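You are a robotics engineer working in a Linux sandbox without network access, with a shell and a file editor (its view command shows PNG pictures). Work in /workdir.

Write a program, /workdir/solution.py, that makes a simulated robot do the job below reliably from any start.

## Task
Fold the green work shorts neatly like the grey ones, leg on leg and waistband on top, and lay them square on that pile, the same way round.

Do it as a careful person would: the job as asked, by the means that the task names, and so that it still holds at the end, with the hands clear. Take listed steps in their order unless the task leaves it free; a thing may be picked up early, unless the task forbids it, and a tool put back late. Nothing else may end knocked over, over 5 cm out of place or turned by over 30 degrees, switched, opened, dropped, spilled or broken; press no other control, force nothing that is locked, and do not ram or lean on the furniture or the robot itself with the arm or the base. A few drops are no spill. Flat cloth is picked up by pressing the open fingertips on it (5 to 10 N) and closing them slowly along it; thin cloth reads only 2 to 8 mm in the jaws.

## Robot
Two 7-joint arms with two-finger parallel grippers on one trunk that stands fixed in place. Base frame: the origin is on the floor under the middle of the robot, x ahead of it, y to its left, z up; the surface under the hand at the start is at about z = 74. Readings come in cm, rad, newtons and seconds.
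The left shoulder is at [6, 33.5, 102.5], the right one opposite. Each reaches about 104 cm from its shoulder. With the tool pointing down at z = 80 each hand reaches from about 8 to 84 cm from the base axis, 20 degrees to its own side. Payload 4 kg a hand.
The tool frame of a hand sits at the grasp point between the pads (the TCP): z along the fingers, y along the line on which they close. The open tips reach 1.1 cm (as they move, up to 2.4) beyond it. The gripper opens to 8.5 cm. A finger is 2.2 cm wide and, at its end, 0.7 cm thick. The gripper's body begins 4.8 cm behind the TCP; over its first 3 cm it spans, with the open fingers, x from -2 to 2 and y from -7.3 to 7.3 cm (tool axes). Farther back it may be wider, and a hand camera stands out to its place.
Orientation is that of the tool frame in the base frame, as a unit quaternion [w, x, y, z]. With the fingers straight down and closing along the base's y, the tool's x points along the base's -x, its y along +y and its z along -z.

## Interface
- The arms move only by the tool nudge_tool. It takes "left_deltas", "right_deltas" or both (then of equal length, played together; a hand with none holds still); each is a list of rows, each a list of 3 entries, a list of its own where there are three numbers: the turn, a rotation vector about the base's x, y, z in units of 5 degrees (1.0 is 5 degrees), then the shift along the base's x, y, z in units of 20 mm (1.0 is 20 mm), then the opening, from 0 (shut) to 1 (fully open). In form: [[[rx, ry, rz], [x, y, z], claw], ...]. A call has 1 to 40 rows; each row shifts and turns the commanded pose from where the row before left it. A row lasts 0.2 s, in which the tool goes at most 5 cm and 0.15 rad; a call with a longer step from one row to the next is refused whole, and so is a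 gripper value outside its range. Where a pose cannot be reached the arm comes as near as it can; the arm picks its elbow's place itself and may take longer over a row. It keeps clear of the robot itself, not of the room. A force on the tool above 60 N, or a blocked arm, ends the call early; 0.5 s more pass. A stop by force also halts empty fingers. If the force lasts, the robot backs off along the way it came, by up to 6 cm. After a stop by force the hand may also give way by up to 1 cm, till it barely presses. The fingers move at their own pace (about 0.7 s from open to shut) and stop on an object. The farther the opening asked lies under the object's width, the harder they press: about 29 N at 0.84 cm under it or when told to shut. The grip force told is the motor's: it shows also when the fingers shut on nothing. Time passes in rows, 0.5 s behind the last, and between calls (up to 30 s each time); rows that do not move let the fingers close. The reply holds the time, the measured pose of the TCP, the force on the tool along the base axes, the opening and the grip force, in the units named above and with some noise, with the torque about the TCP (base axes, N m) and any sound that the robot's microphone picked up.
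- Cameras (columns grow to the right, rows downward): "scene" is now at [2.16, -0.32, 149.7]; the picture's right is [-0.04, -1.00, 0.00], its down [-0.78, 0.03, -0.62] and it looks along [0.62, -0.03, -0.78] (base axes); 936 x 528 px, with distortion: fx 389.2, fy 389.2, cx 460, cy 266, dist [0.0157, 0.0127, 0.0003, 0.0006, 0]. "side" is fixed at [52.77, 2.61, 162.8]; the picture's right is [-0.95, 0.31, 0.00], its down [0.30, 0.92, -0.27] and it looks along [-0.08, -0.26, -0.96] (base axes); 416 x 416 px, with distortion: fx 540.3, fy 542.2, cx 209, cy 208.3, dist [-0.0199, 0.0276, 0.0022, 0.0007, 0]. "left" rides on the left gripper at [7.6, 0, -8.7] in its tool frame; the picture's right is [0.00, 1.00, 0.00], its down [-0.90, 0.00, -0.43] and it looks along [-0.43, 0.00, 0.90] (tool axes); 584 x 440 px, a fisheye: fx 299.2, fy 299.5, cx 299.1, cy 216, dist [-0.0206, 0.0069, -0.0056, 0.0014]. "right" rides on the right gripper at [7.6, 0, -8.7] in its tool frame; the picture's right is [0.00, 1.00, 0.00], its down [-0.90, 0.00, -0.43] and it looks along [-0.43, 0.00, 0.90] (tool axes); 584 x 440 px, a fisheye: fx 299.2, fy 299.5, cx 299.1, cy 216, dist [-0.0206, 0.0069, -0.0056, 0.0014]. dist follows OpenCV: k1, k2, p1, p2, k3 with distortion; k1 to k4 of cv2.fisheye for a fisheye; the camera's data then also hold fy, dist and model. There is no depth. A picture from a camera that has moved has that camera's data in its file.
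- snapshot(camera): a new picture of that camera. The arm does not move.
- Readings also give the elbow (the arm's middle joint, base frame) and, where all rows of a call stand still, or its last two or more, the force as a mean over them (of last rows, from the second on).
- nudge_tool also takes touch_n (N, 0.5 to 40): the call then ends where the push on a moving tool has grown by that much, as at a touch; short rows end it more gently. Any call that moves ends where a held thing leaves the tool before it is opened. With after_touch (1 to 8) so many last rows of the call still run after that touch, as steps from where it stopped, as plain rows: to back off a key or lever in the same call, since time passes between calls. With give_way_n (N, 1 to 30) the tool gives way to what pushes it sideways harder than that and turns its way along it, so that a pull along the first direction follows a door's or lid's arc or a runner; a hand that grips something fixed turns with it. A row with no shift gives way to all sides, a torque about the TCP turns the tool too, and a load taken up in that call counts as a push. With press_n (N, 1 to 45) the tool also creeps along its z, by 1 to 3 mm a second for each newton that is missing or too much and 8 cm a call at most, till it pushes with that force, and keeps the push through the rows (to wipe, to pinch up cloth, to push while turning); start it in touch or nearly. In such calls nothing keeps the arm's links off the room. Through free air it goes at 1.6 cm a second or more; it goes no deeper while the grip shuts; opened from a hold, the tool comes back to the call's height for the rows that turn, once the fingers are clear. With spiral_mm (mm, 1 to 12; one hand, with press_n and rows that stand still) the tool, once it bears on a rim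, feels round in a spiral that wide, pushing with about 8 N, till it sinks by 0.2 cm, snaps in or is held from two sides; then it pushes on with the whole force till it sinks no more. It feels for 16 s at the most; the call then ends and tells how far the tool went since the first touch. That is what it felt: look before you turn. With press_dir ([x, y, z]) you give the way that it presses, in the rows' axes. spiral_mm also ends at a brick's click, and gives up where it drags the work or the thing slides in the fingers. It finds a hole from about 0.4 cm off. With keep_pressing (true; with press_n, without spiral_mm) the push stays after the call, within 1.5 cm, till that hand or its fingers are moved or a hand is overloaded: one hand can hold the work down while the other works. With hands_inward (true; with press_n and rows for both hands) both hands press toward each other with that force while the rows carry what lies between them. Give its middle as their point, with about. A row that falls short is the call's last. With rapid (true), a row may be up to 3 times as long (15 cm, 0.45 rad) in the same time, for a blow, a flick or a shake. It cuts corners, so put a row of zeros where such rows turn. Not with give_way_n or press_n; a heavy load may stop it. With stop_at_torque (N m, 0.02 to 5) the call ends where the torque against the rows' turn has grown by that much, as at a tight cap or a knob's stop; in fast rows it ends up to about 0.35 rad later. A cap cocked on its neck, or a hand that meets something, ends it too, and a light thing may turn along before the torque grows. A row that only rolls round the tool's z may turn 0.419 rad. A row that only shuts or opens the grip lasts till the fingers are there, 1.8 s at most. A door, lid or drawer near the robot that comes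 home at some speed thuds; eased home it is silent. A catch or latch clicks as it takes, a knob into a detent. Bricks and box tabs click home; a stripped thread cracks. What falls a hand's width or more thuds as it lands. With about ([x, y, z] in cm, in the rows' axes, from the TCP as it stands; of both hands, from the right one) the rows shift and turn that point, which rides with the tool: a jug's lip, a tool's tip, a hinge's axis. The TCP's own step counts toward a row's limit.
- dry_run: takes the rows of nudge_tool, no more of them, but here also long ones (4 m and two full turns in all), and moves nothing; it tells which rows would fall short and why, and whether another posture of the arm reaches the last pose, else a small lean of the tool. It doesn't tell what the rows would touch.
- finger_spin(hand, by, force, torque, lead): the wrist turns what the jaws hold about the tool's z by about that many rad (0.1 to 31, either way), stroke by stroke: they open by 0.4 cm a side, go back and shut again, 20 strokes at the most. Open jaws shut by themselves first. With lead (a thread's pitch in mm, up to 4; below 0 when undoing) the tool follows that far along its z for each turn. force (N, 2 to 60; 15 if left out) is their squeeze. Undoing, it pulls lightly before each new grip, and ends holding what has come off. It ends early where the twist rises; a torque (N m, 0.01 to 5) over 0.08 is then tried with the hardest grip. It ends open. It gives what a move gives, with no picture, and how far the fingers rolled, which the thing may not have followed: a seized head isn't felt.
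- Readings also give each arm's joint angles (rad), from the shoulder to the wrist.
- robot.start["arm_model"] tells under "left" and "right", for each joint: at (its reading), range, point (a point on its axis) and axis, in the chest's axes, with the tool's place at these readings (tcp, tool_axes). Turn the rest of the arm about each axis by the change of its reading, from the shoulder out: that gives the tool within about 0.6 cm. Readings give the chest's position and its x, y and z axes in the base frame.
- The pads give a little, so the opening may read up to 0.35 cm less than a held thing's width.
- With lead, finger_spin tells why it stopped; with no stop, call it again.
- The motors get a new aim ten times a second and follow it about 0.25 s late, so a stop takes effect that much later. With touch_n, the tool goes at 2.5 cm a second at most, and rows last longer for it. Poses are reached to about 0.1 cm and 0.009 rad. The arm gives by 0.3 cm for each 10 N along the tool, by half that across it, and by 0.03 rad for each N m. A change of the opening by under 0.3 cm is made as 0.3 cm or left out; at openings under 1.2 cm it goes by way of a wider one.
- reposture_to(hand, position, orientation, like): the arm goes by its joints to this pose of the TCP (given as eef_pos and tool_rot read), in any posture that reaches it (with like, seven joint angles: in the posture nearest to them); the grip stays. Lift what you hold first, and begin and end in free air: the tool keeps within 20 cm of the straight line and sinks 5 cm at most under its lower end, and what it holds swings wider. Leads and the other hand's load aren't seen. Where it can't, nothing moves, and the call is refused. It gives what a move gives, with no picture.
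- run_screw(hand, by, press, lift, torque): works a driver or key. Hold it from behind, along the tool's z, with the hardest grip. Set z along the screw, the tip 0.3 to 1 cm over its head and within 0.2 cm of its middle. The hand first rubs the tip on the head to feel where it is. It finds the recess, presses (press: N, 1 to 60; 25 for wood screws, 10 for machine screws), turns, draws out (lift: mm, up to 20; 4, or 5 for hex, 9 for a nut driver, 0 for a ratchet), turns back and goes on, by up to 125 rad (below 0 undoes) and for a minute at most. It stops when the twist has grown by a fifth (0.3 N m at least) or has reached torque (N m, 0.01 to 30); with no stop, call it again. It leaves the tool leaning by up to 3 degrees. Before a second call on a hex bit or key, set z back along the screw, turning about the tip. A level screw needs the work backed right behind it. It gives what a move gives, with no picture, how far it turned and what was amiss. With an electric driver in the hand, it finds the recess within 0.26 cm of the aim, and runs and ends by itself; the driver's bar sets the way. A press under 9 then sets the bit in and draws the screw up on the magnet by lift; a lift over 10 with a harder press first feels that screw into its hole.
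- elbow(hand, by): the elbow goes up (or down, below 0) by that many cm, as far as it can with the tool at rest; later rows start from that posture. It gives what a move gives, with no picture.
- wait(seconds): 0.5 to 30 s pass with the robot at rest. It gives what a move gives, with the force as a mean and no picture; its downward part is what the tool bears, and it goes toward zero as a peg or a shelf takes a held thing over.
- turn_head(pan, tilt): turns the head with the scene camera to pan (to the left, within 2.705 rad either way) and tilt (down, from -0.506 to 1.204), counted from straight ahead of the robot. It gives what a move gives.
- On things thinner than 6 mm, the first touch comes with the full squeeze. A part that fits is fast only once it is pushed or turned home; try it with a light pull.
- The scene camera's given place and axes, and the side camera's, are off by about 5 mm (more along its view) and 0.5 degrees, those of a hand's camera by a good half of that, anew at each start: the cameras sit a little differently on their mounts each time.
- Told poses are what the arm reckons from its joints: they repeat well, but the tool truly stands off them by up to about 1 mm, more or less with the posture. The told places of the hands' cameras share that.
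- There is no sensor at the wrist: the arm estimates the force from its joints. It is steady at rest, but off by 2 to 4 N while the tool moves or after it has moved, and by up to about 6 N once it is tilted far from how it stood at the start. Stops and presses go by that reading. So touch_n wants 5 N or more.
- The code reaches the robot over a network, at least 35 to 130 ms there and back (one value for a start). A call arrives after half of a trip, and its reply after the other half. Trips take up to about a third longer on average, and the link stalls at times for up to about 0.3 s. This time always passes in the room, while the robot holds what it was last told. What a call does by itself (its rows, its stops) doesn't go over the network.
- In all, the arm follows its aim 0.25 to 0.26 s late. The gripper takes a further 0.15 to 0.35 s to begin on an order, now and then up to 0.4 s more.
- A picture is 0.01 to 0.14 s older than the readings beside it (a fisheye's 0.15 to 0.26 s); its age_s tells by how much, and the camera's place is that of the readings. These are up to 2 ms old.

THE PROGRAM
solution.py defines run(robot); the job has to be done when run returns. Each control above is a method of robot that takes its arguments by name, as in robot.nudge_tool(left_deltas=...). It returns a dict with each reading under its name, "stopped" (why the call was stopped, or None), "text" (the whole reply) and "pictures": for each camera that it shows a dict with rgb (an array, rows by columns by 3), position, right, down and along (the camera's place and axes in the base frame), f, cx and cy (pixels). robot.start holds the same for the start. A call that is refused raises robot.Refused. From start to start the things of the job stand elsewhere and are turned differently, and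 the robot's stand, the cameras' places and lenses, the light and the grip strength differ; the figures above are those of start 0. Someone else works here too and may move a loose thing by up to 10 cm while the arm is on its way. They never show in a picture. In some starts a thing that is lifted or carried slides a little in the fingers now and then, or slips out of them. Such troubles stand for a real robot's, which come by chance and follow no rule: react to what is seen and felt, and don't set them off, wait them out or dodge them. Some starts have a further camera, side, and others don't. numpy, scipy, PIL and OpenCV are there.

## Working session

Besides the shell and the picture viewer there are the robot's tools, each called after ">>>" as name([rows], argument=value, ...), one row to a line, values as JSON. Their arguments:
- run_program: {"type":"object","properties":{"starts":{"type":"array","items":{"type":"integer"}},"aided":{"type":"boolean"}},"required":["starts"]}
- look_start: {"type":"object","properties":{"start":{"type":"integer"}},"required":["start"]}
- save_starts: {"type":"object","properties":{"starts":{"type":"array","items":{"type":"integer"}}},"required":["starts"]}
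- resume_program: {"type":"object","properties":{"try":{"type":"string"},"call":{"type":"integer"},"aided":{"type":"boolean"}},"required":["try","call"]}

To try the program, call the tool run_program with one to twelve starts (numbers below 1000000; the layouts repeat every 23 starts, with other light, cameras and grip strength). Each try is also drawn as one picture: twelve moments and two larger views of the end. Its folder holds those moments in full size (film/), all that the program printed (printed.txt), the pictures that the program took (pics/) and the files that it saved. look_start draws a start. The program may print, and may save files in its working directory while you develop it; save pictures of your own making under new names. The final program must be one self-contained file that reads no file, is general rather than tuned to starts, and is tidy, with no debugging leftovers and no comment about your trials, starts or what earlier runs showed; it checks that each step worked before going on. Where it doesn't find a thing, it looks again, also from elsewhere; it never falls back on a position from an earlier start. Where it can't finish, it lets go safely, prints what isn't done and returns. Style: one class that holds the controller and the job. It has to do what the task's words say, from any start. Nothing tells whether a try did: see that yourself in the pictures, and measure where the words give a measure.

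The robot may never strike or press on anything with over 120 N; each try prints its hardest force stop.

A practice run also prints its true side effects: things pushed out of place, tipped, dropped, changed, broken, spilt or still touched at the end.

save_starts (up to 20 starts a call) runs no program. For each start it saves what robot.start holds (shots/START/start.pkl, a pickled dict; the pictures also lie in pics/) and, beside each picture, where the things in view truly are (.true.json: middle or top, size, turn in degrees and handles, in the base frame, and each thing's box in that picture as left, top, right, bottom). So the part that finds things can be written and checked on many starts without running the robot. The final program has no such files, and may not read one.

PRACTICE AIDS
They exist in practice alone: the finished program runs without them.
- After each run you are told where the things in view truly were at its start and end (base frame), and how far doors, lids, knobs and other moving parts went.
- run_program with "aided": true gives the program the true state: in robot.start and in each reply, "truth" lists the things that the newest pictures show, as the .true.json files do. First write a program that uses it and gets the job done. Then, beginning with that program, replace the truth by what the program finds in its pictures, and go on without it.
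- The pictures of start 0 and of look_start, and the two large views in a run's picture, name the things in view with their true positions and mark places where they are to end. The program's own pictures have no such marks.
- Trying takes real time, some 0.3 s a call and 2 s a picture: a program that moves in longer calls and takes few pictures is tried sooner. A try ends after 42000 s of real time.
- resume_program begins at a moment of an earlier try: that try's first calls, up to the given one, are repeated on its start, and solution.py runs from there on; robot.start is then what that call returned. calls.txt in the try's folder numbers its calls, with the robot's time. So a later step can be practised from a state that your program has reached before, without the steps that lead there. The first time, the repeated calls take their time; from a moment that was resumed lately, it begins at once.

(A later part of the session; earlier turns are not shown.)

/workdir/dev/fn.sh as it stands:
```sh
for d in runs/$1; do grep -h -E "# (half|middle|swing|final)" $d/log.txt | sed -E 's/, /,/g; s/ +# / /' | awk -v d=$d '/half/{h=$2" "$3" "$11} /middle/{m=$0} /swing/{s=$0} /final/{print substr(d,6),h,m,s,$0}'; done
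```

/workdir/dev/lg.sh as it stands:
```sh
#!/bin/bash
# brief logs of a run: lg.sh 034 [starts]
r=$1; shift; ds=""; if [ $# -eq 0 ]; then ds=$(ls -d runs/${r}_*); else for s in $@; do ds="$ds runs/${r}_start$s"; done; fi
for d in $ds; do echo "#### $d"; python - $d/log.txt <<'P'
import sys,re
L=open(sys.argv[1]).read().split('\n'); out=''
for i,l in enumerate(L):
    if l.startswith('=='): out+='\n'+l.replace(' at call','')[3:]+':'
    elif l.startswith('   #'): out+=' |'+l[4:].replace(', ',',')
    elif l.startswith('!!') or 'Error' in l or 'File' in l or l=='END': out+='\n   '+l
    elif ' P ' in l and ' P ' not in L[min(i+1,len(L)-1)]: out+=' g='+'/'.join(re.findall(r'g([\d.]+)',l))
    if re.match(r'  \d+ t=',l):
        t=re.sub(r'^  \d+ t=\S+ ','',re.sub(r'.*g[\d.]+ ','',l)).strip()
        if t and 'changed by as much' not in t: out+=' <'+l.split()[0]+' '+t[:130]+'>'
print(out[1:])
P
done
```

```bash
cd /workdir; bash dev/fn.sh '077*' | cut -c1-260; python dev/t_box.py '077*' | cut -c1-190; bash dev/lg.sh 077 120 146 117 114 112 | sed -E 's/<[0-9]+ (J|NECK)[^>]*>//g; s/\| tip [^|g]*//g' | cut -c1-230; python dev/fin.py '077*'
```

```text
077_start109 1114.4 [-0.2,1.3] [-0.6,0.8]  middle [0.0,14.0,37.4] [0.0,2.0,66.6]  swing 0 5 0 [3.8,-3.2] [3.5,-26.1]  final [0.2,-0.2] -0.6 25.7 30.3 0.1 edges [[-0.6,-0.6],[-0.3,-0.1]] out 1.2 716.4
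077_start110 1177.9 [0.2,1.6] [-0.3,0.8]  middle [-10.0,50.0,50.2] [10.0,32.0,40.0]  swing 0 2 0 [3.9,-3.6] [3.9,-26.5]  final [-0.2,-0.9] 0.7 27.5 30.1 -1.4 edges [[-0.3,0.1],[1.4,-0.6]] out 1.4 736.8
077_start111 1174.2 [0.0,1.2] [-0.2,1.0]  middle [-40.0,7.0,73.2] [0.0,8.0,35.8]  swing 0 5 28 [4.8,-4.6] [3.5,-26.8]  final [0.7,-0.6] -4.3 26.4 30.2 -0.5 edges [[-1.1,-1.1],[-0.1,-0.9]] out 0.8 738.8
077_start112 1141.8 [0.1,1.6] [-0.4,0.7]  middle [-10.0,8.0,62.9] [0.0,8.0,42.8]  swing 0 5 16 [4.6,-3.6] [3.5,-26.5]  final [-0.4,-0.7] -0.1 26.5 28.7 1.8 edges [[-0.8,1.4],[-0.8,-0.0]] out 0.8 727.4
077_start113 1115.7 [0.4,1.3] [-0.8,0.5]  middle [-20.0,8.0,67.7] [0.0,8.0,40.7]  swing 0 5 20 [4.7,-3.9] [3.5,-26.7]  final [-0.5,-1.2] -0.0 26.4 28.3 2.6 edges [[-1.0,1.1],[-0.7,-0.7]] out 0.7 702.0
077_start114 1176.4 [0.0,0.9] [-0.1,0.9]  middle [-40.0,15.0,68.1] [0.0,14.0,34.5]  swing 0 5 28 [4.7,-4.6] [3.5,-26.8]  final [0.6,-1.2] -0.8 26.3 30.6 -0.6 edges [[-0.3,-1.7],[0.2,-1.4]] out 0.7 719.0
077_start118 1106.7 [-0.2,1.3] [-0.5,0.4]  middle [0.0,20.0,41.4] [0.0,14.0,46.1]  swing 0 5 0 [4.1,-3.2] [3.5,-26.1]  final [0.3,-1.3] -1.0 25.6 29.6 -3.0 edges [[-0.6,-1.1],[-0.3,-0.8]] out 1.2 694.5
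077_start121 1158.9 [-0.1,1.2] [-0.5,1.1]  middle [0.0,8.0,38.3] [0.0,2.0,70.1]  swing 0 5 0 [3.9,-3.2] [3.5,-26.2]  final [0.5,-0.7] 1.3 26.2 30.6 -4.2 edges [[0.2,-0.5],[0.8,0.3]] out 0.9 713.8
077_start125 1136.4 [-0.2,1.6] [-0.6,0.6]  middle [-30.0,20.0,45.5] [0.0,14.0,42.6]  swing 0 5 16 [4.5,-4.2] [3.5,-26.6]  final [0.2,-1.0] -0.9 26.1 29.0 2.2 edges [[-0.2,0.2],[-0.2,-1.1]] out 0.8 705.4
077_109 L 26.5 W 29.4 near -0.8 far 26.8 left 0.1 right -31.1 | hems [ 20.6 -30.5] [ 17.4 -31.4] waist [ 26.7 -17.8] [ 25.6 -19.5] neck [25.8 -1.2] mid [ 11.9 -14.1]
077_110 L 26.9 W 29.9 near -0.5 far 28.9 left -0.4 right -30.9 | hems [ 21.2 -30.5] [ 16.7 -28.6] waist [ 28.  -18.4] [ 27.5 -18.8] neck [27.2 -0.6] mid [ 12.7 -13.9]
077_111 L 26.7 W 29.7 near -1.3 far 27.2 left -0.7 right -31.9 | hems [ 20.2 -30.6] [ 15.6 -29.1] waist [ 26.7 -19.9] [ 26.2 -21.9] neck [27.6 -3.3] mid [ 12.4 -15. ]
077_112 L 26.9 W 29.9 near -1.0 far 26.7 left 0.2 right -29.6 | hems [ 22.5 -27.8] [ 18.2 -30.1] waist [ 26.5 -18.7] [ 25.9 -18.7] neck [26.9 -1.5] mid [ 12.2 -13.6]
077_113 L 26.6 W 29.6 near -1.2 far 26.5 left -0.5 right -29.6 | hems [ 21.5 -30.1] [ 17.6 -25.3] waist [ 25.  -21.1] [ 25.9 -18.1] neck [26.6 -2. ] mid [ 12.  -14.1]
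077_114 L 26.5 W 29.4 near -0.5 far 27.3 left -1.2 right -32.2 | hems [ 19.1 -32.4] [ 18.5 -29.7] waist [ 26.7 -17.3] [ 26.1 -21.1] neck [27.3 -3.7] mid [ 12.4 -14.5]
077_118 L 26.4 W 29.3 near -0.8 far 26.7 left -0.6 right -31.5 | hems [ 20.3 -30.6] [ 17.2 -32.6] waist [ 26.8 -19.1] [ 25.8 -19.8] neck [26.1 -1.5] mid [ 12.  -14.5]
077_121 L 26.6 W 29.6 near -0.0 far 28.0 left 0.5 right -31.1 | hems [ 19.5 -31.7] [ 19.1 -28.5] waist [ 28.2 -15.9] [ 26.8 -19.3] neck [26.7 -1.5] mid [ 12.8 -13.5]
077_125 L 26.5 W 29.4 near -0.4 far 26.9 left -0.9 right -30.4 | hems [ 21.1 -29.9] [ 19.4 -28.3] waist [ 26.8 -19.3] [ 26.4 -20.6] neck [26.9 -2.8] mid [ 12.4 -14.5]
#### runs/077_start120
survey 0 t=0: | work [7.0,-33.0] 0.0 51.0 pile [11.8,-60.0] 0.2
take_corner 5 t=11: g=0.58
take_lowest 16 t=32: g=0.0
   !! FAIL the right hand has no cloth
recover 28 t=53:
take_lowest 30 t=56: g=0.29
stretch 43 t=82: | drape 43.0 15.0 46.5 7.0 1133.8
take_apex 48 t=92: | rough 1.0 45 26 | end [65.0,39.0] g=0.32
stretch 58 t=113: | drape 42.9 -0.5 57.0 4.1 1570.5
turn_over 63 t=124:
take_seam 65 t=135: g=0.4/0.68 | span 43.6
lay_again 80 t=153:
fold_legs 83 t=166: | close [14.6,19.2] [22.4,-26.3] 46.2 0.2
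check_legs 88 t=174: | half 995.7 [-0.2,1.2] [-0.9,0.0] [-1.7,-1.4] [-2.0,-1.5] [-2.0,-0.6] [-0.6,0.3] [-5.3,1.3] [-6.6,-1.6] [-1.2,0.1] g=0.68/0.68
stretch 100 t=198: | drape 41.7 -0.5 58.0 4.9 1622.0
turn_over 104 t=205:
take_seam 106 t=216: g=0.4/0.36 | span 41.0
stretch 118 t=233: | drape 42.3 -0.5 62.0 5.8 1630.5
turn_over 122 t=241:
take_seam 124 t=251: g=0.4/0.29 | span 42.6
lay_again 139 t=275:
fold_legs 143 t=289: | close [14.7,20.1] [24.8,-24.3] 45.6 0.4
check_legs 148 t=296: | half 1081.8 [0.1,1.6] [-1.0,-0.2] [-1.4,-1.3] [-1.6,-1.0] [-1.6,-0.4] [0.2,0.9] [-0.9,0.8] [-1.0,0.5] [-0.9,-0.1]
take_middle 153 t=305: | middle [0.0,30.0,30.5] [10.0,41.0,32.5] <156 left hand out of reach, approached as far as the arm can: row 13 (row 13: the arm would meet the other arm; short by 2.4 cm and 0.> <157 left hand out of reach,
   !! FAIL a move fell 2 cm short (None)
recover 157 t=316:
check_legs 160 t=321: | half 1074.7 [-0.0,1.4] [-0.9,-0.4] [-1.5,-1.3] [-1.7,-1.0] [-1.7,-0.6] [0.1,0.8] [-0.9,0.8] [-0.9,0.6] [-0.9,-0.1]
take_middle 165 t=330: | middle [0.0,30.0,30.7] [10.0,41.0,32.5] <168 left hand out of reach, approached as far as the arm can: row 13 (row 13: the arm would meet the other arm; short by 3.1 cm and 0.> <169 left hand out of reach,
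   !! FAIL a move fell 3 cm short (None)
recover 169 t=341:
   END
#### runs/077_start146
survey 0 t=0: | work [13.0,-34.3] 20.0 42.0 pile [10.0,-60.5] 1.4
take_corner 5 t=10: g=0.35
take_lowest 16 t=27: g=0.57
stretch 28 t=51: | drape 42.5 -0.5 41.0 14.0 1103.5
take_lowest 33 t=59: g=0.32
stretch 47 t=84: | drape 43.1 6.5 39.5 12.7 1363.2
take_lowest 52 t=92: g=0.76
stretch 66 t=116: | drape 42.8 11.0 38.0 12.6 1046.8
take_lowest 71 t=124: g=0.41
stretch 85 t=148: | drape 42.9 9.5 44.5 12.4 1218.2
take_apex 90 t=157: | rough 4.0 25 40 | end [81.1,-38.2] g=0.43
stretch 100 t=176: | drape 42.8 -1.5 55.5 6.4 1780.0
turn_over 105 t=185:
take_seam 107 t=194: g=0.59/0.24 | span 40.4
stretch 120 t=212: | drape 43.1 1.0 62.0 4.8 1664.5
turn_over 124 t=221: 
take_seam 126 t=230: g=0.32/0.32 | span 39.4
stretch 139 t=250: | drape 42.9 0.5 62.5 8.8 1718.5
turn_over 143 t=258: 
take_seam 145 t=267: g=0.24/0.32 | span 40.5
stretch 158 t=282: | drape 43.0 -1.0 61.5 6.6 1662.8
turn_over 162 t=289: 
take_seam 164 t=298: g=0.19/0.27 | span 40.8
stretch 177 t=314: | drape 43.0 0.5 65.5 7.8 1672.8
turn_over 181 t=322: 
take_seam 183 t=332:
   END
#### runs/077_start117
survey 0 t=0: | work [20.0,-36.4] 20.0 52.0 pile [11.7,-60.9] 0.8
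take_corner 5 t=10: g=0.41
take_lowest 16 t=26: g=0.49
stretch 28 t=53: | drape 43.0 13.0 51.5 11.5 1399.5
take_apex 33 t=61: | rough 4.0 25 40 | end [74.6,-24.3] g=0.32
stretch 43 t=80: | drape 42.9 -1.0 54.0 5.9 1503.0
turn_over 48 t=89:  
take_seam 50 t=99:   g=0.32/0.87 | span 45.3
lay_again 60 t=112: 
fold_legs 63 t=125: | close [16.2,20.0] [29.2,-22.6] 44.6 2.7
take_seam 66 t=128: g=0.75/0.29 | span 42.5
lay_again 76 t=142: 
fold_legs 80 t=154: | close [12.9,22.9] [27.0,-16.3] 41.7 2.0
take_seam 83 t=158:   g=0.64/0.23 | span 41.1
stretch 93 t=176: | drape 43.0 1.0 64.0 9.0 1883.2
turn_over 97 t=184:  
take_seam 99 t=194:   g=0.43/0.23 | span 44.8
lay_again 111 t=212: 
fold_legs 114 t=225: | close [14.9,21.9] [25.3,-22.1] 45.2 0.7
check_legs 119 t=232: | half 1099.2 [-0.5,1.3] [-0.8,0.5] [-0.3,-0.0] [-1.0,-0.4] [-1.0,0.0] [-0.1,0.9] [-0.4,0.5] [-1.2,0.4] [-1.3,0.4]
take_middle 124 t=241: | middle [-40.0,7.0,73.9] [0.0,8.0,40.2] g=0.84/0.55
lay_on_pile 129 t=254: | swing 0 5 14 [4.4,-4.6] [3.5,-27.2] | parcel 38.5 877.5
   !! FAIL the fold has fallen open
recover 133 t=264:
take_lowest 133 t=264: g=0.75
stretch 147 t=294: | drape 42.9 8.0 44.0 9.1 1381.2
take_apex 152 t=303: | rough 4.0 25 40 | end [74.6,-24.3] g=0.43
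stretch 162 t=324: | drape 43.0 0.0 60.0 6.1 1363.5
turn_over 167 t=332:
   END
#### runs/077_start114
survey 0 t=0: | work [16.0,-35.2] 20.0 50.0 pile [11.2,-60.4] 0.4
take_corner 5 t=10: g=0.41
take_lowest 16 t=28: g=0.77
stretch 28 t=56: | drape 42.8 2.0 42.5 0.6 769.5
take_lowest 33 t=65: <34 stopped in row 1 (right hand): the held thing left the tool; the commanded pose is now the measured one stopped in row 1 (right ha>
   !! FAIL the right hand has no cloth
recover 35 t=71:
take_corner 36 t=72: g=0.59
take_lowest 47 t=94: g=0.71
stretch 59 t=120: | drape 43.0 8.0 47.5 4.3 1284.5
take_apex 64 t=128: | rough 4.0 25 40 | end [80.1,-26.1] g=0.41
stretch 74 t=151: | drape 43.0 0.5 53.5 8.9 1523.8
turn_over 79 t=159:
take_seam 81 t=169: g=0.2/0.44 | span 44.1
lay_again 91 t=190: 
fold_legs 94 t=203: | close [16.2,22.3] [28.6,-23.1] 47.0 1.1
check_legs 99 t=210: | half 1176.4 [0.0,0.9] [0.2,1.2] [0.2,0.7] [0.2,0.6] [-0.1,1.1] [-0.5,0.8] [0.4,1.3] [-0.4,0.9] [-0.1,0.9]
take_middle 104 t=220: | middle [-40.0,15.0,68.1] [0.0,14.0,34.5] g=0.59/1.09
lay_on_pile 109 t=232: | swing 0 5 28 [4.7,-4.6] [3.5,-26.8] | parcel 23.5 613.8
check_pile 116 t=248: | final [0.6,-1.2] -0.8 26.3 30.6 -0.6 edges [[-0.3,-1.7],[0.2,-1.4]] out 0.7 719.0
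   END
#### runs/077_start112
survey 0 t=0: | work [11.0,-34.0] 10.0 49.0 pile [10.7,-59.9] 0.9
take_corner 5 t=9: g=0.45
take_lowest 16 t=29: g=0.12
stretch 28 t=52: <30 stopped in row 10 (right hand): the held thing left the tool; the commanded pose is now the measured one stopped in row 10 (right >
   !! FAIL the right hand has no cloth
recover 30 t=56:
take_lowest 31 t=57: g=0.28
stretch 44 t=81: | drape 43.0 13.5 49.5 10.3 1259.0
take_apex 49 t=89: | rough 4.0 25 40 | end [81.5,-19.5] g=0.35
stretch 59 t=109: | drape 42.9 -1.0 53.0 5.8 1587.0
turn_over 64 t=120: 
take_seam 66 t=130: g=0.55/0.45 | span 44.7
lay_again 79 t=151:  
fold_legs 83 t=163: | close [15.3,23.7] [27.3,-20.8] 46.1 0.2
check_legs 88 t=171: | half 1141.8 [0.1,1.6] [0.4,0.8] [-0.0,0.4] [-1.1,-0.2] [-1.3,0.2] [-0.1,0.5] [0.0,1.5] [-1.1,-0.5] [-0.4,0.7]
take_middle 93 t=180: | middle [-10.0,8.0,62.9] [0.0,8.0,42.8] g=0.88/0.72
lay_on_pile 99 t=195: | swing 0 5 16 [4.6,-3.6] [3.5,-26.5] | parcel 20.0 574.5
check_pile 106 t=212: | final [-0.4,-0.7] -0.1 26.5 28.7 1.8 edges [[-0.8,1.4],[-0.8,-0.0]] out 0.8 727.4
   END
077_start109/p2 {'top_z': 80.9} pile 26.5 29.4
077_start110/p2 {'top_z': 81.5} pile 26.9 29.9
077_start111/p2 {'top_z': 80.8} pile 26.7 29.7
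077_start112/p2 {'top_z': 81.5} pile 26.9 29.9
077_start113/p2 {'top_z': 82.1} pile 26.6 29.6
077_start114/p2 {'top_z': 80.9} pile 26.5 29.4
077_start118/p2 {'top_z': 80.7} pile 26.4 29.3
077_start121/p2 {'top_z': 81.7} pile 26.6 29.6
077_start125/p2 {'top_z': 81.6} pile 26.5 29.4
```

View /workdir/out/a.png

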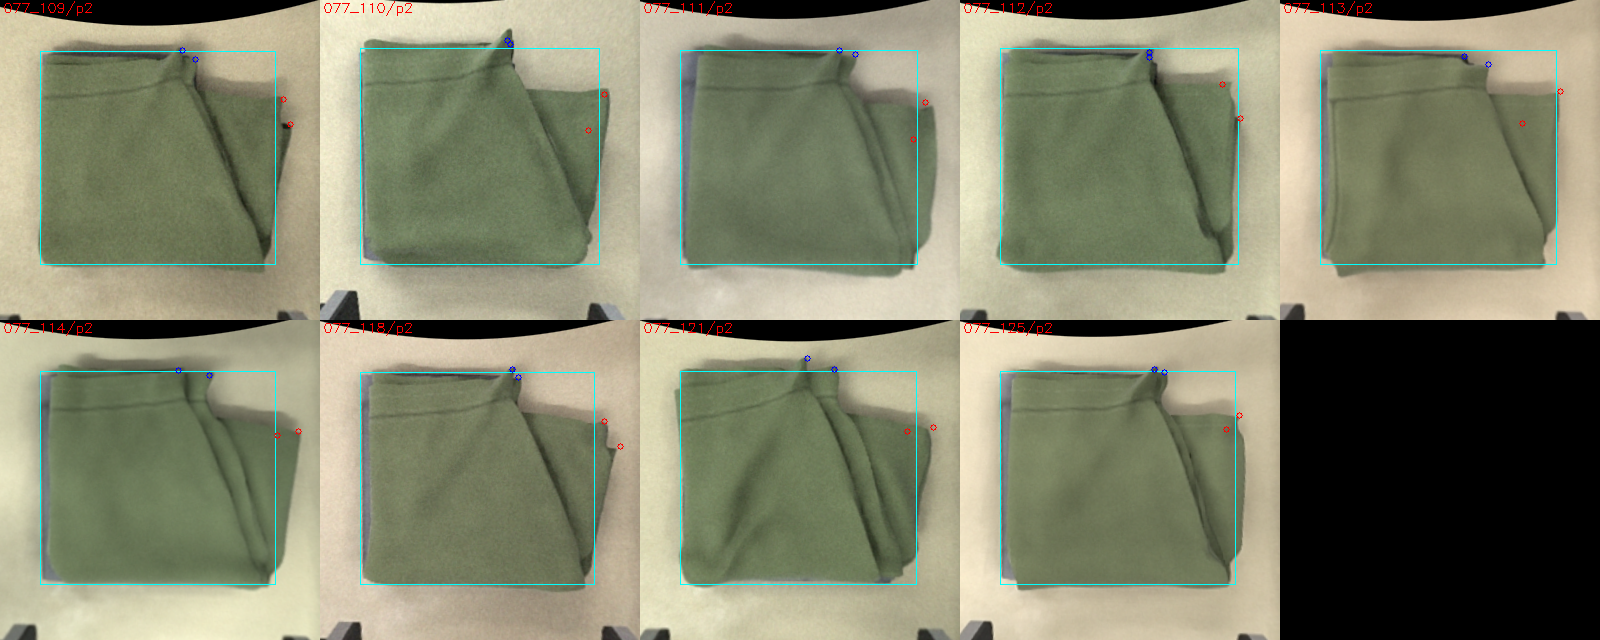

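```bash
cd /workdir; cat dev/tt.py; grep -E "snap|==|# (span|tip)" runs/077_start146/log.txt | sed -n '/turn_over/,$p' | cut -c1-200 | head -70; python dev/tt.py 6 260 '077_start146/p*take_seam*'
```

```text
"""tt.py cols res globs : top views in the table frame"""
import sys; sys.path.insert(0,'/workdir/dev')
from t_low import *
cols=int(sys.argv[1]); res=float(sys.argv[2]); ims=[]
for f in [g for a in sys.argv[3:] for g in sorted(glob.glob(f'runs/{a}.pkl'))]:
    s=load(f); c=pickle.load(open(f,'rb')); s.reading=c['reading']
    A,S=np.meshgrid(np.arange(75,-8,-res),np.arange(10,-85,-res),indexing='ij'); P=s.out_of(s.table,np.dstack([A,S]))
    im=s.sample(c,c['rgb'],np.dstack([P,np.full_like(A,TABLE+.5)]))[:,:,::-1]; im=np.clip(im*(165/np.percentile(im,75)),0,255).astype(np.uint8).copy()
    px=lambda a,b:(int((10-b)/res),int((75-a)/res))
    for k,q in enumerate((c['truth'] or {}).get('own_corners',[])): cv2.circle(im,px(*s.into(s.table,q)),4,(0,0,255) if k<2 else (255,0,0),1)
    for h in HANDS: cv2.drawMarker(im,px(*s.into(s.table,s.pose_now(h)[:2])),(0,255,255),cv2.MARKER_CROSS,7)
    cv2.putText(im,f[5:-4].replace('start',''),(3,12),0,.42,(0,0,255),1); ims.append(im)
while len(ims)%cols: ims.append(ims[0]*0)
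cv2.imwrite('out/a.png',np.vstack([np.hstack(ims[i:i+cols]) for i in range(0,len(ims),cols)])); print(len(ims))
== turn_over at call 105 t=185
== take_seam at call 107 t=194
  111 snap p25 left [[64.7, -55.6, 74.3], [55.2, -56.9, 74.7], [39.2, -15.3, 75.9], [50.8, -16.6, 74.2]] 78.7
  112 snap p26 right [[64.7, -55.6, 74.3], [55.2, -56.9, 74.7], [39.2, -15.3, 75.9], [50.8, -16.6, 74.2]] 78.7
   # tip [50.2, -12.8] [52.4, -16.0] -132.9 [72.3, -54.1] [66.7, -55.3] 145.4
  114 snap p27 left [[64.7, -55.6, 74.3], [55.2, -56.9, 74.7], [39.2, -15.3, 75.9], [50.8, -16.6, 74.2]] 78.7
  115 snap p28 right [[64.7, -55.6, 74.3], [55.2, -56.9, 74.7], [39.2, -15.3, 75.9], [50.8, -16.6, 74.2]] 78.7
   # tip [52.4, -16.0] [52.2, -16.0] -137.2 [66.7, -55.3] [66.9, -55.1] 149.9
   # span 40.4
== stretch at call 120 t=212
  124 snap p29 scene [[62.0, -63.4, 135.1], [60.4, -45.7, 76.8], [74.7, -16.3, 102.4], [70.7, -20.5, 134.0]] 137.5
== turn_over at call 124 t=221
== take_seam at call 126 t=230
  130 snap p30 left [[53.9, -56.6, 76.1], [64.2, -57.6, 74.2], [53.3, -18.7, 74.3], [36.0, -16.9, 74.4]] 79.1
  131 snap p31 right [[53.9, -56.6, 76.1], [64.2, -57.6, 74.2], [53.3, -18.7, 74.3], [36.0, -16.9, 74.4]] 79.1
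   # tip [50.2, -12.8] [55.0, -18.8] -132.5 [72.3, -54.1] [65.1, -58.1] 146.5
  133 snap p32 left [[53.9, -56.6, 76.1], [64.2, -57.6, 74.2], [53.3, -18.7, 74.3], [36.0, -16.9, 74.4]] 79.1
  134 snap p33 right [[53.9, -56.6, 76.1], [64.2, -57.6, 74.2], [53.3, -18.7, 74.3], [36.0, -16.9, 74.4]] 79.1
   # tip [55.0, -18.8] [54.8, -18.6] -137.0 [65.1, -58.1] [64.9, -58.1] 143.0
   # span 39.4
== stretch at call 139 t=250
  143 snap p34 scene [[60.7, -43.9, 74.9], [61.9, -63.7, 135.2], [68.7, -22.1, 135.8], [75.3, -14.6, 103.4]] 136.9
== turn_over at call 143 t=258
== take_seam at call 145 t=267
  149 snap p35 left [[65.1, -58.2, 74.1], [54.4, -57.0, 75.6], [36.4, -17.6, 74.7], [54.0, -17.5, 74.3]] 78.6
  150 snap p36 right [[65.1, -58.2, 74.1], [54.4, -57.0, 75.6], [36.4, -17.6, 74.7], [54.0, -17.5, 74.3]] 78.6
   # tip [50.2, -12.8] [55.8, -17.2] -139.6 [72.3, -54.1] [67.1, -57.5] 145.3
  152 snap p37 left [[65.1, -58.2, 74.1], [54.4, -57.0, 75.6], [36.4, -17.6, 74.7], [54.0, -17.5, 74.3]] 78.6
  153 snap p38 right [[65.1, -58.2, 74.1], [54.4, -57.0, 75.6], [36.4, -17.6, 74.7], [54.0, -17.5, 74.3]] 78.6
   # tip [55.8, -17.2] [55.4, -17.2] -141.3 [67.1, -57.5] [66.9, -57.5] 144.1
   # span 40.5
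== stretch at call 158 t=282
  162 snap p39 scene [[61.9, -64.1, 134.9], [60.5, -44.8, 76.9], [77.0, -17.4, 103.8], [68.5, -21.7, 135.4]] 137.1
== turn_over at call 162 t=289
== take_seam at call 164 t=298
  168 snap p40 left [[54.1, -56.6, 76.8], [62.8, -57.0, 74.2], [51.3, -17.0, 74.1], [36.0, -16.7, 74.4]] 78.7
  169 snap p41 right [[54.1, -56.6, 76.8], [62.8, -57.0, 74.2], [51.3, -17.0, 74.1], [36.0, -16.7, 74.4]] 78.7
   # tip [50.2, -12.8] [53.4, -16.6] -134.7 [72.3, -54.1] [63.5, -57.5] 143.9
  171 snap p42 left [[54.1, -56.6, 76.8], [62.8, -57.0, 74.2], [51.3, -17.0, 74.1], [36.0, -16.7, 74.4]] 78.7
  172 snap p43 right [[54.1, -56.6, 76.8], [62.8, -57.0, 74.2], [51.3, -17.0, 74.1], [36.0, -16.7, 74.4]] 78.7
   # tip [53.4, -16.6] [53.2, -16.6] -139.4 [63.5, -57.5] [63.5, -57.5] 144.0
   # span 40.8
== stretch at call 177 t=314
  181 snap p44 scene [[57.6, -42.1, 75.8], [61.8, -63.4, 135.2], [68.6, -22.6, 135.6], [65.7, -14.0, 103.6]] 137.1
== turn_over at call 181 t=322
== take_seam at call 183 t=332
18/workdir/dev/tt.py:8: RuntimeWarning: divide by zero encountered in scalar divide
  im=s.sample(c,c['rgb'],np.dstack([P,np.full_like(A,TABLE+.5)]))[:,:,::-1]; im=np.clip(im*(165/np.percentile(im,75)),0,255).astype(np.uint8).copy()
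/workdir/dev/tt.py:8: RuntimeWarning: invalid value encountered in multiply
  im=s.sample(c,c['rgb'],np.dstack([P,np.full_like(A,TABLE+.5)]))[:,:,::-1]; im=np.clip(im*(165/np.percentile(im,75)),0,255).astype(np.uint8).copy()
/workdir/dev/tt.py:8: RuntimeWarning: invalid value encountered in cast
  im=s.sample(c,c['rgb'],np.dstack([P,np.full_like(A,TABLE+.5)]))[:,:,::-1]; im=np.clip(im*(165/np.percentile(im,75)),0,255).astype(np.uint8).copy()
```

View /workdir/out/a.png

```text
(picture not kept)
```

```bash
cd /workdir; python dev/tt.py 4 0.24 '077_start146/p2[56]*' '077_start146/p3[0156]*' '077_start146/p4[01]*'
```

```text
8
```

View /workdir/out/a.png

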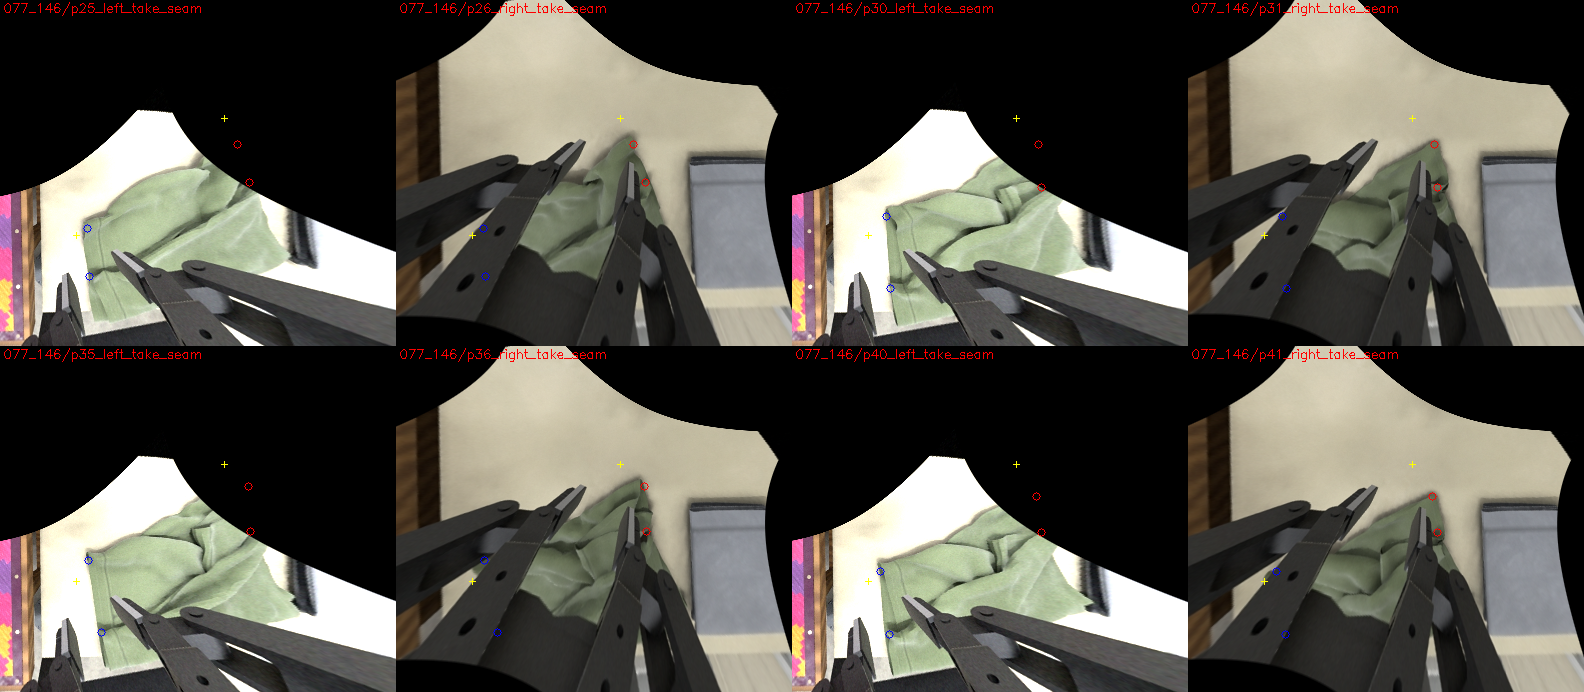

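```bash
cd /workdir; ls runs/077_start117/*.pkl | grep -E "fold_legs|check_legs|lay_on" ; python dev/tt.py 4 0.24 '077_start117/p*right_fold_legs*' '077_start117/p*check_legs*' '077_start120/p*right_fold_legs*' '077_start120/p*check_legs*' '076_start123/p*scene_turn_over'
```

```text
runs/077_start117/p15_left_fold_legs.pkl
runs/077_start117/p16_right_fold_legs.pkl
runs/077_start117/p19_left_fold_legs.pkl
runs/077_start117/p20_right_fold_legs.pkl
runs/077_start117/p27_left_fold_legs.pkl
runs/077_start117/p28_right_fold_legs.pkl
runs/077_start117/p29_right_check_legs.pkl
runs/077_start117/p30_right_check_legs.pkl
runs/077_start117/p31_scene_lay_on_pile.pkl
20
```

View /workdir/out/a.png

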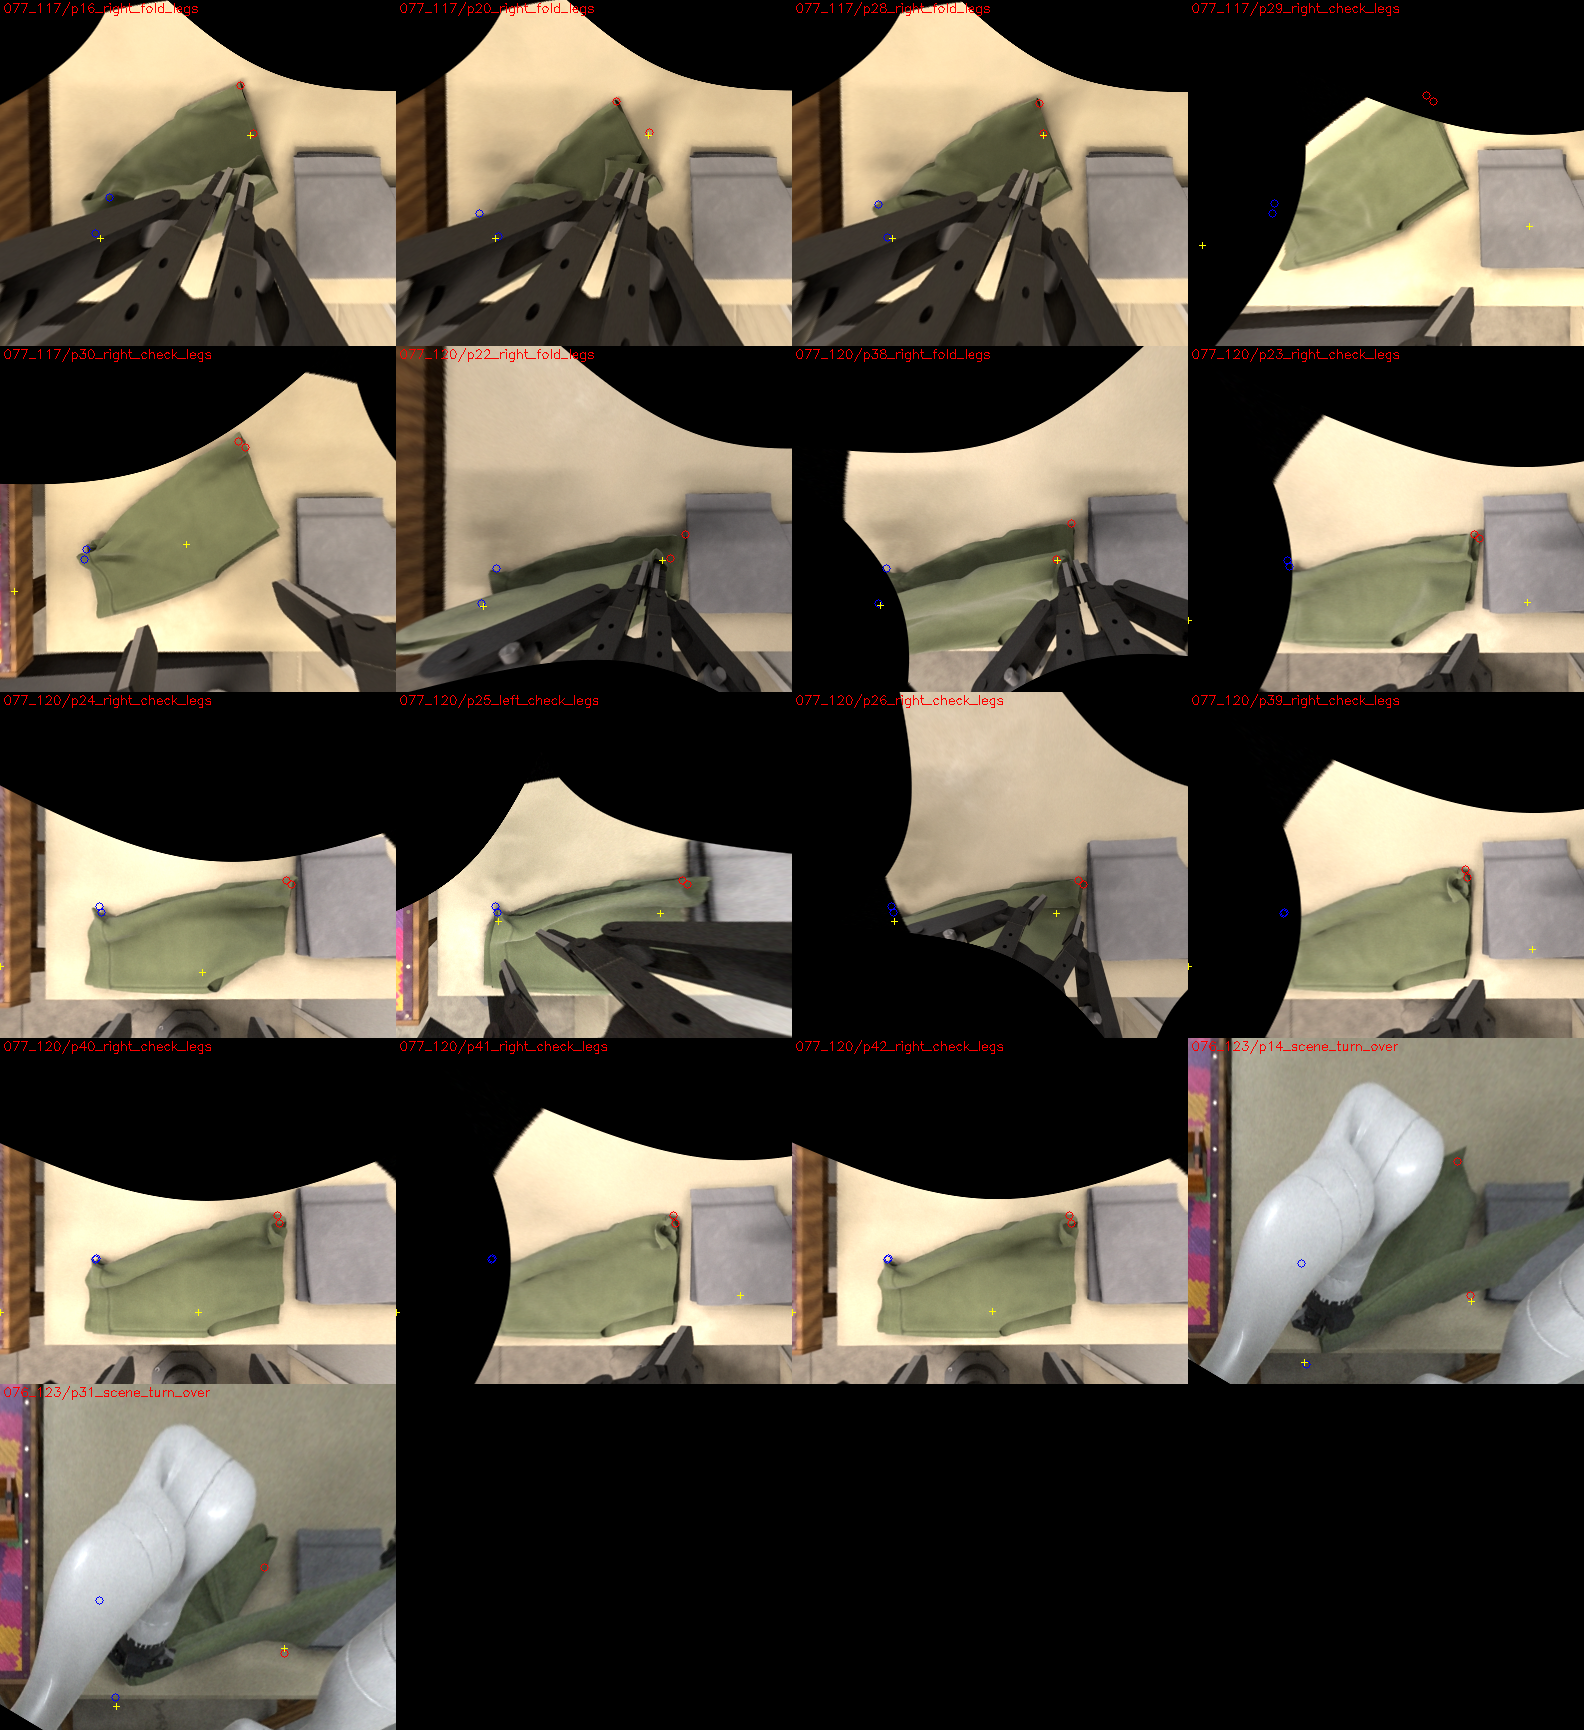

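```bash
cd /workdir; for d in runs/077_*; do echo $d $(grep -h "# work" $d/log.txt | cut -c1-40) $(grep -h -E "# (close|span)" $d/log.txt | cut -c5-140); done; python dev/full.py 2>&1 | tail -3; cat dev/full.py; sed -n '/== take_middle/,/== recover/p' runs/077_start117/log.txt | cut -c1-200; for s in 109 110 111 112 113 114 118 121 125; do sed -n '/== take_middle/,/== lay_on/p' runs/077_start$s/log.txt | tail -2 | head -1| cut -c1-200; done
```

```text
runs/077_start109 # work [13.0, -34.2] 8.0 53.0 pile [1 span 45.1 close [14.9, 23.7] [28.5, -21.2] 46.9 0.8
runs/077_start110 # work [11.0, -32.9] 0.0 54.0 pile [1 span 45.1 close [14.9, 23.1] [26.5, -21.9] 46.4 1.3
runs/077_start111 # work [14.0, -35.4] 20.0 46.0 pile [ span 44.7 close [14.7, 23.4] [25.2, -20.7] 45.3 0.2
runs/077_start112 # work [11.0, -34.0] 10.0 49.0 pile [ span 44.7 close [15.3, 23.7] [27.3, -20.8] 46.1 0.2
runs/077_start113 # work [14.0, -35.0] 20.0 47.0 pile [ span 44.5 close [17.2, 20.3] [24.2, -25.2] 46.0 1.1
runs/077_start114 # work [16.0, -35.2] 20.0 50.0 pile [ span 44.1 close [16.2, 22.3] [28.6, -23.1] 47.0 1.1
runs/077_start117 # work [20.0, -36.4] 20.0 52.0 pile [ span 45.3 close [16.2, 20.0] [29.2, -22.6] 44.6 2.7 span 42.5 close [12.9, 22.9] [27.0, -16.3] 41.7 2.0 span 41.1 span 44.8 close [14.9, 21.9] [25.3, -22.1] 45.2 0.7
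runs/077_start118 # work [12.0, -34.5] 6.0 56.0 pile [1 span 45.0 close [16.3, 23.3] [28.9, -21.3] 46.4 0.5
runs/077_start120 # work [7.0, -33.0] 0.0 51.0 pile [11 span 43.6 close [14.6, 19.2] [22.4, -26.3] 46.2 0.2 span 41.0 span 42.6 close [14.7, 20.1] [24.8, -24.3] 45.6 0.4
runs/077_start121 # work [10.0, -33.0] 4.0 51.0 pile [1 span 43.5 close [13.5, 23.0] [25.4, -22.6] 47.1 0.7
runs/077_start125 # work [12.0, -34.8] 8.0 53.0 pile [1 span 44.8 close [17.0, 22.1] [26.6, -23.0] 46.1 0.9
runs/077_start146 # work [13.0, -34.3] 20.0 42.0 pile [ span 40.4 span 39.4 span 40.5 span 40.8
    ims=[]; cols,W=int(sys.argv[1]),int(sys.argv[2])
                       ~~~~~~~~^^^
IndexError: list index out of range
"""full.py cols width files"""
import pickle,cv2,numpy as np,sys,glob
sys.path.insert(0,'/workdir/dev')
from geo import *
ims=[]; cols,W=int(sys.argv[1]),int(sys.argv[2])
for g in sys.argv[3:]:
  for f in sorted(glob.glob('runs/'+g.replace('_','_start',1)+'*.pkl')):
    p=pickle.load(open(f,'rb')); im=p['rgb'][:,:,::-1].copy()
    for k,q in enumerate(project(p,(p['truth'] or {}).get('own_corners',np.zeros((0,3))))): cv2.circle(im,tuple(np.int32(q)),4,(0,0,255) if k<2 else (255,0,0),1)
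    if im.shape[1]>600: im=im[:,116:820]
    im=cv2.resize(im,(W,W*3//4),interpolation=cv2.INTER_AREA); cv2.putText(im,f[5:-4].replace('start',''),(3,12),0,.42,(0,0,255),1); ims.append(im)
while len(ims)%cols: ims.append(ims[0]*0)
cv2.imwrite('out/a.png',np.vstack([np.hstack(ims[i:i+cols]) for i in range(0,len(ims),cols)]))
== take_middle at call 124 t=241
   # middle [-40.0, 7.0, 73.9] [0.0, 8.0, 40.2]
  125 t=244/3929  r [61.8, -25.0, 81.4] F[0, 2, 2] g8.0  
  126 t=248/3933  l [39.4, -31.0, 81.4] F[0, 0, -1] g8.09  
  127 t=248/3939  l [39.5, -31.0, 76.4] F[1, 2, 0] g8.09 r [61.8, -24.9, 76.4] F[-1, 1, 2] g8.0  
  128 t=250/3952 P l [39.5, -31.0, 75.7] F[0, 2, 5] g8.15 r [61.8, -24.9, 76.0] F[-2, 1, 2] g8.0  
  129 t=254/4029 P l [39.9, -30.9, 76.8] F[1, 3, 8] g0.84 r [61.9, -24.9, 76.8] F[-1, -1, 7] g0.55  
== lay_on_pile at call 129 t=254
   # swing 0 5 14 [4.4, -4.6] [3.5, -27.2]
  130 t=256/4049  l [39.6, -31.0, 81.1] F[1, 2, -1] g0.75 r [61.7, -25.0, 81.4] F[-3, 0, 1] g0.43  
  131 t=263/4146  l [61.5, -50.1, 105.6] F[-2, 4, -3] g0.72 r [65.8, -73.1, 107.3] F[-2, 0, 0] g0.41  
  132 t=264/4161   
  133 snap p31 scene [[63.3, -77.4, 88.7], [58.0, -56.4, 74.7], [59.2, -53.5, 77.0], [67.3, -63.4, 82.2]] 107.5
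   # parcel 38.5 877.5
!! FAIL the fold has fallen open
== recover at call 133 t=264
  77 t=150/2787 P l [43.0, -6.1, 77.0] F[2, -1, 8] g1.15 r [66.7, -6.2, 76.9] F[-3, -2, 9] g1.04  
  80 t=176/2887 P l [48.9, 11.6, 76.7] F[3, 2, 8] g0.82 r [68.7, 24.8, 77.0] F[-2, 0, 9] g0.99   NECKl[10.0, -4.0, 122.0]
  82 t=168/3114 P l [36.4, -33.0, 76.8] F[4, 2, 8] g0.56 r [58.7, -31.2, 76.9] F[-5, 0, 8] g0.64  
  99 t=195/3429 P l [40.4, -24.0, 77.0] F[0, 3, 7] g0.88 r [63.5, -21.7, 76.9] F[-2, 3, 8] g0.72  
  80 t=170/3171 P l [39.9, -28.8, 76.8] F[4, 1, 8] g0.68 r [63.0, -28.8, 77.0] F[-2, 0, 8] g0.73  
  109 t=232/3844 P l [43.9, -32.4, 76.9] F[4, 4, 9] g0.59 r [65.5, -26.4, 77.0] F[-3, -4, 7] g1.09  
  78 t=157/2881 P l [44.0, -7.5, 77.0] F[2, 1, 8] g0.91 r [67.2, -3.6, 77.0] F[2, -2, 7] g0.87  
  81 t=148/2658 P l [44.6, -1.9, 76.9] F[-1, 1, 7] g0.87 r [68.0, -5.0, 76.8] F[-2, 0, 8] g0.43  
  79 t=166/2933 P l [47.4, -19.7, 77.1] F[3, 4, 7] g0.72 r [69.3, -13.2, 77.2] F[-4, 1, 10] g0.96  
```

```bash
cd /workdir; python dev/full.py 3 520 077_117/p15 077_117/p16 077_117/p19 077_117/p20 077_117/p27 077_117/p28;  sed -n '/== lay_again at call 60/,/== stretch/p' runs/077_start117/log.txt | cut -c1-250; ls -d runs/0[67]*_start{2,25,48,71,94} 2>/dev/null
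```

```text
== lay_again at call 60 t=112
  61 t=116/2093  l [54.1, -8.2, 118.3] F[1, 2, -1] g0.29 r [51.1, -50.7, 130.0] F[-2, 3, -1] g0.81  
  62 t=118/2134  l [55.0, -12.4, 143.3] F[0, 1, -3] g0.29 r [52.6, -55.8, 133.9] F[0, 2, 0] g0.81  
  63 t=125/2245  l [24.9, -11.2, 91.4] F[2, 0, -2] g0.29 r [37.2, -52.4, 101.4] F[-1, 0, 0] g0.81   NECKl[7.0, 10.0, 137.0]
== fold_legs at call 63 t=125
  64 t=128/2303  l [38.8, -6.7, 88.4] F[1, 0, 0] g0.29 r [61.2, -44.3, 94.4] F[-2, 1, 1] g0.81  
  65 snap p15 left [[73.3, -42.6, 75.4], [61.6, -45.1, 90.9], [39.9, -5.6, 87.8], [48.3, -9.4, 74.1]] 93.6
  66 snap p16 right [[73.3, -42.6, 75.4], [61.6, -45.0, 90.9], [39.9, -5.6, 87.8], [48.3, -9.4, 74.1]] 93.6
   # close [16.2, 20.0] [29.2, -22.6] 44.6 2.7
== take_seam at call 66 t=128
  67 t=130/2343  l [30.1, -11.1, 80.4] F[3, 0, 0] g0.29 r [50.2, -46.8, 80.4] F[0, 2, 1] g0.75  
  68 t=131/2373  l [30.0, -11.1, 80.4] F[2, 2, -1] g4.99 r [50.2, -46.8, 80.4] F[-2, 1, 1] g5.05  
  69 t=134/2399  l [48.2, -5.3, 90.8] F[2, 1, 0] g4.61 r [73.5, -42.9, 90.9] F[0, 0, 0] g4.64  
  70 snap p17 left [[73.3, -42.6, 75.4], [49.6, -49.9, 77.8], [29.0, -10.4, 79.3], [48.3, -9.4, 74.1]] 79.3
  71 snap p18 right [[73.3, -42.6, 75.4], [49.6, -49.9, 77.8], [29.0, -10.4, 79.3], [48.3, -9.4, 74.1]] 79.3
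   # tip [48.7, -4.4] [49.1, -5.6] -126.1 [74.5, -43.5] [73.1, -42.7] 147.3
  72 t=136/2404  l [48.4, -6.6, 81.9] F[-1, 2, 1] g4.61 r [72.2, -42.1, 81.9] F[0, 1, 0] g4.64  
  73 t=137/2415  l [48.5, -6.6, 76.9] F[2, -2, 2] g4.61 r [72.2, -42.0, 76.8] F[1, 1, 1] g4.64  
  74 t=138/2444 P l [48.5, -6.6, 76.6] F[1, 0, 4] g4.64 r [72.2, -42.0, 76.2] F[-2, 2, 5] g4.64  
  75 t=141/2526 P l [48.7, -6.7, 76.8] F[3, 0, 10] g0.75 r [72.3, -42.1, 76.4] F[0, 0, 7] g0.29  
  76 t=142/2556  l [48.4, -6.6, 80.2] F[2, -2, -1] g0.61 r [72.0, -41.9, 79.6] F[-1, 2, -1] g0.29  
   # span 42.5
== lay_again at call 76 t=142
  77 t=145/2652  l [53.9, -8.4, 118.3] F[0, -4, -1] g0.61 r [51.2, -50.5, 130.3] F[0, 4, -2] g0.29  
  78 t=148/2721  l [53.6, -16.8, 142.0] F[-1, 0, -3] g0.55 r [55.3, -61.1, 134.9] F[0, 4, 0] g0.29  
  79 t=151/2778  l [65.8, -21.7, 126.8] F[-1, 0, -1] g0.52 r [58.1, -65.1, 119.2] F[0, 3, 2] g0.29  
  80 t=154/2853  l [25.0, -11.2, 91.4] F[4, -6, 0] g0.55 r [36.9, -52.1, 101.2] F[-2, 6, -1] g0.29   NECKl[5.0, 9.0, 137.0]
== fold_legs at call 80 t=154
  81 t=158/2923  l [38.7, -6.6, 88.3] F[0, -2, -1] g0.49 r [61.2, -44.6, 94.6] F[-2, 1, 0] g0.23  
  82 snap p19 left [[61.7, -44.8, 93.7], [69.7, -37.5, 74.7], [44.8, -3.1, 76.2], [39.2, -7.2, 83.9]] 95.3
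  83 snap p20 right [[61.7, -44.8, 93.7], [69.7, -37.5, 74.7], [44.8, -3.1, 76.2], [39.2, -7.2, 83.9]] 95.3
   # close [12.9, 22.9] [27.0, -16.3] 41.7 2.0
== take_seam at call 83 t=158
  84 t=160/2982  l [30.0, -11.1, 80.4] F[3, 0, 0] g0.49 r [50.3, -46.7, 80.4] F[-1, 2, 1] g0.23   NECKl[10.0, 2.0, 131.0]
  85 t=162/3014  l [30.0, -11.2, 80.4] F[2, 0, 0] g5.05 r [50.3, -46.7, 80.4] F[-1, 2, 1] g4.99   NECKl[10.0, 2.0, 131.0]
  86 t=166/3047  l [43.2, -2.5, 90.8] F[1, 1, 0] g4.64 r [70.6, -38.6, 90.9] F[1, 1, 1] g4.61  
  87 snap p21 left [[50.2, -49.5, 75.2], [69.7, -37.5, 74.7], [44.7, -3.1, 76.2], [27.7, -14.2, 79.7]] 80.3
  88 snap p22 right [[50.2, -49.5, 75.2], [69.7, -37.5, 74.7], [44.7, -3.1, 76.2], [27.7, -14.2, 79.7]] 80.3
   # tip [43.8, -1.5] [44.4, -3.7] -129.1 [71.6, -39.2] [69.8, -37.6] 158.8
  89 t=167/3051  l [43.6, -4.6, 81.9] F[1, -1, -1] g4.64 r [68.8, -37.3, 81.9] F[-1, 1, 1] g4.61  
  90 t=168/3064  l [43.7, -4.6, 76.9] F[-1, -1, 1] g4.64 r [68.7, -37.2, 76.8] F[-2, 0, 0] g4.61  
  91 t=169/3084 P l [43.8, -4.7, 76.6] F[1, 0, 4] g4.67 r [68.7, -37.2, 76.2] F[-3, 1, 3] g4.61  
  92 t=175/3188 P l [44.0, -4.7, 77.0] F[3, -2, 7] g0.64 r [68.8, -37.3, 76.4] F[-1, 0, 7] g0.23  
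  93 t=176/3215  l [43.8, -4.5, 80.6] F[0, -1, -1] g0.61 r [68.6, -37.2, 79.9] F[-1, 0, 2] g0.23  
   # span 41.1
== stretch at call 93 t=176
runs/064_start2
runs/066_start2
```

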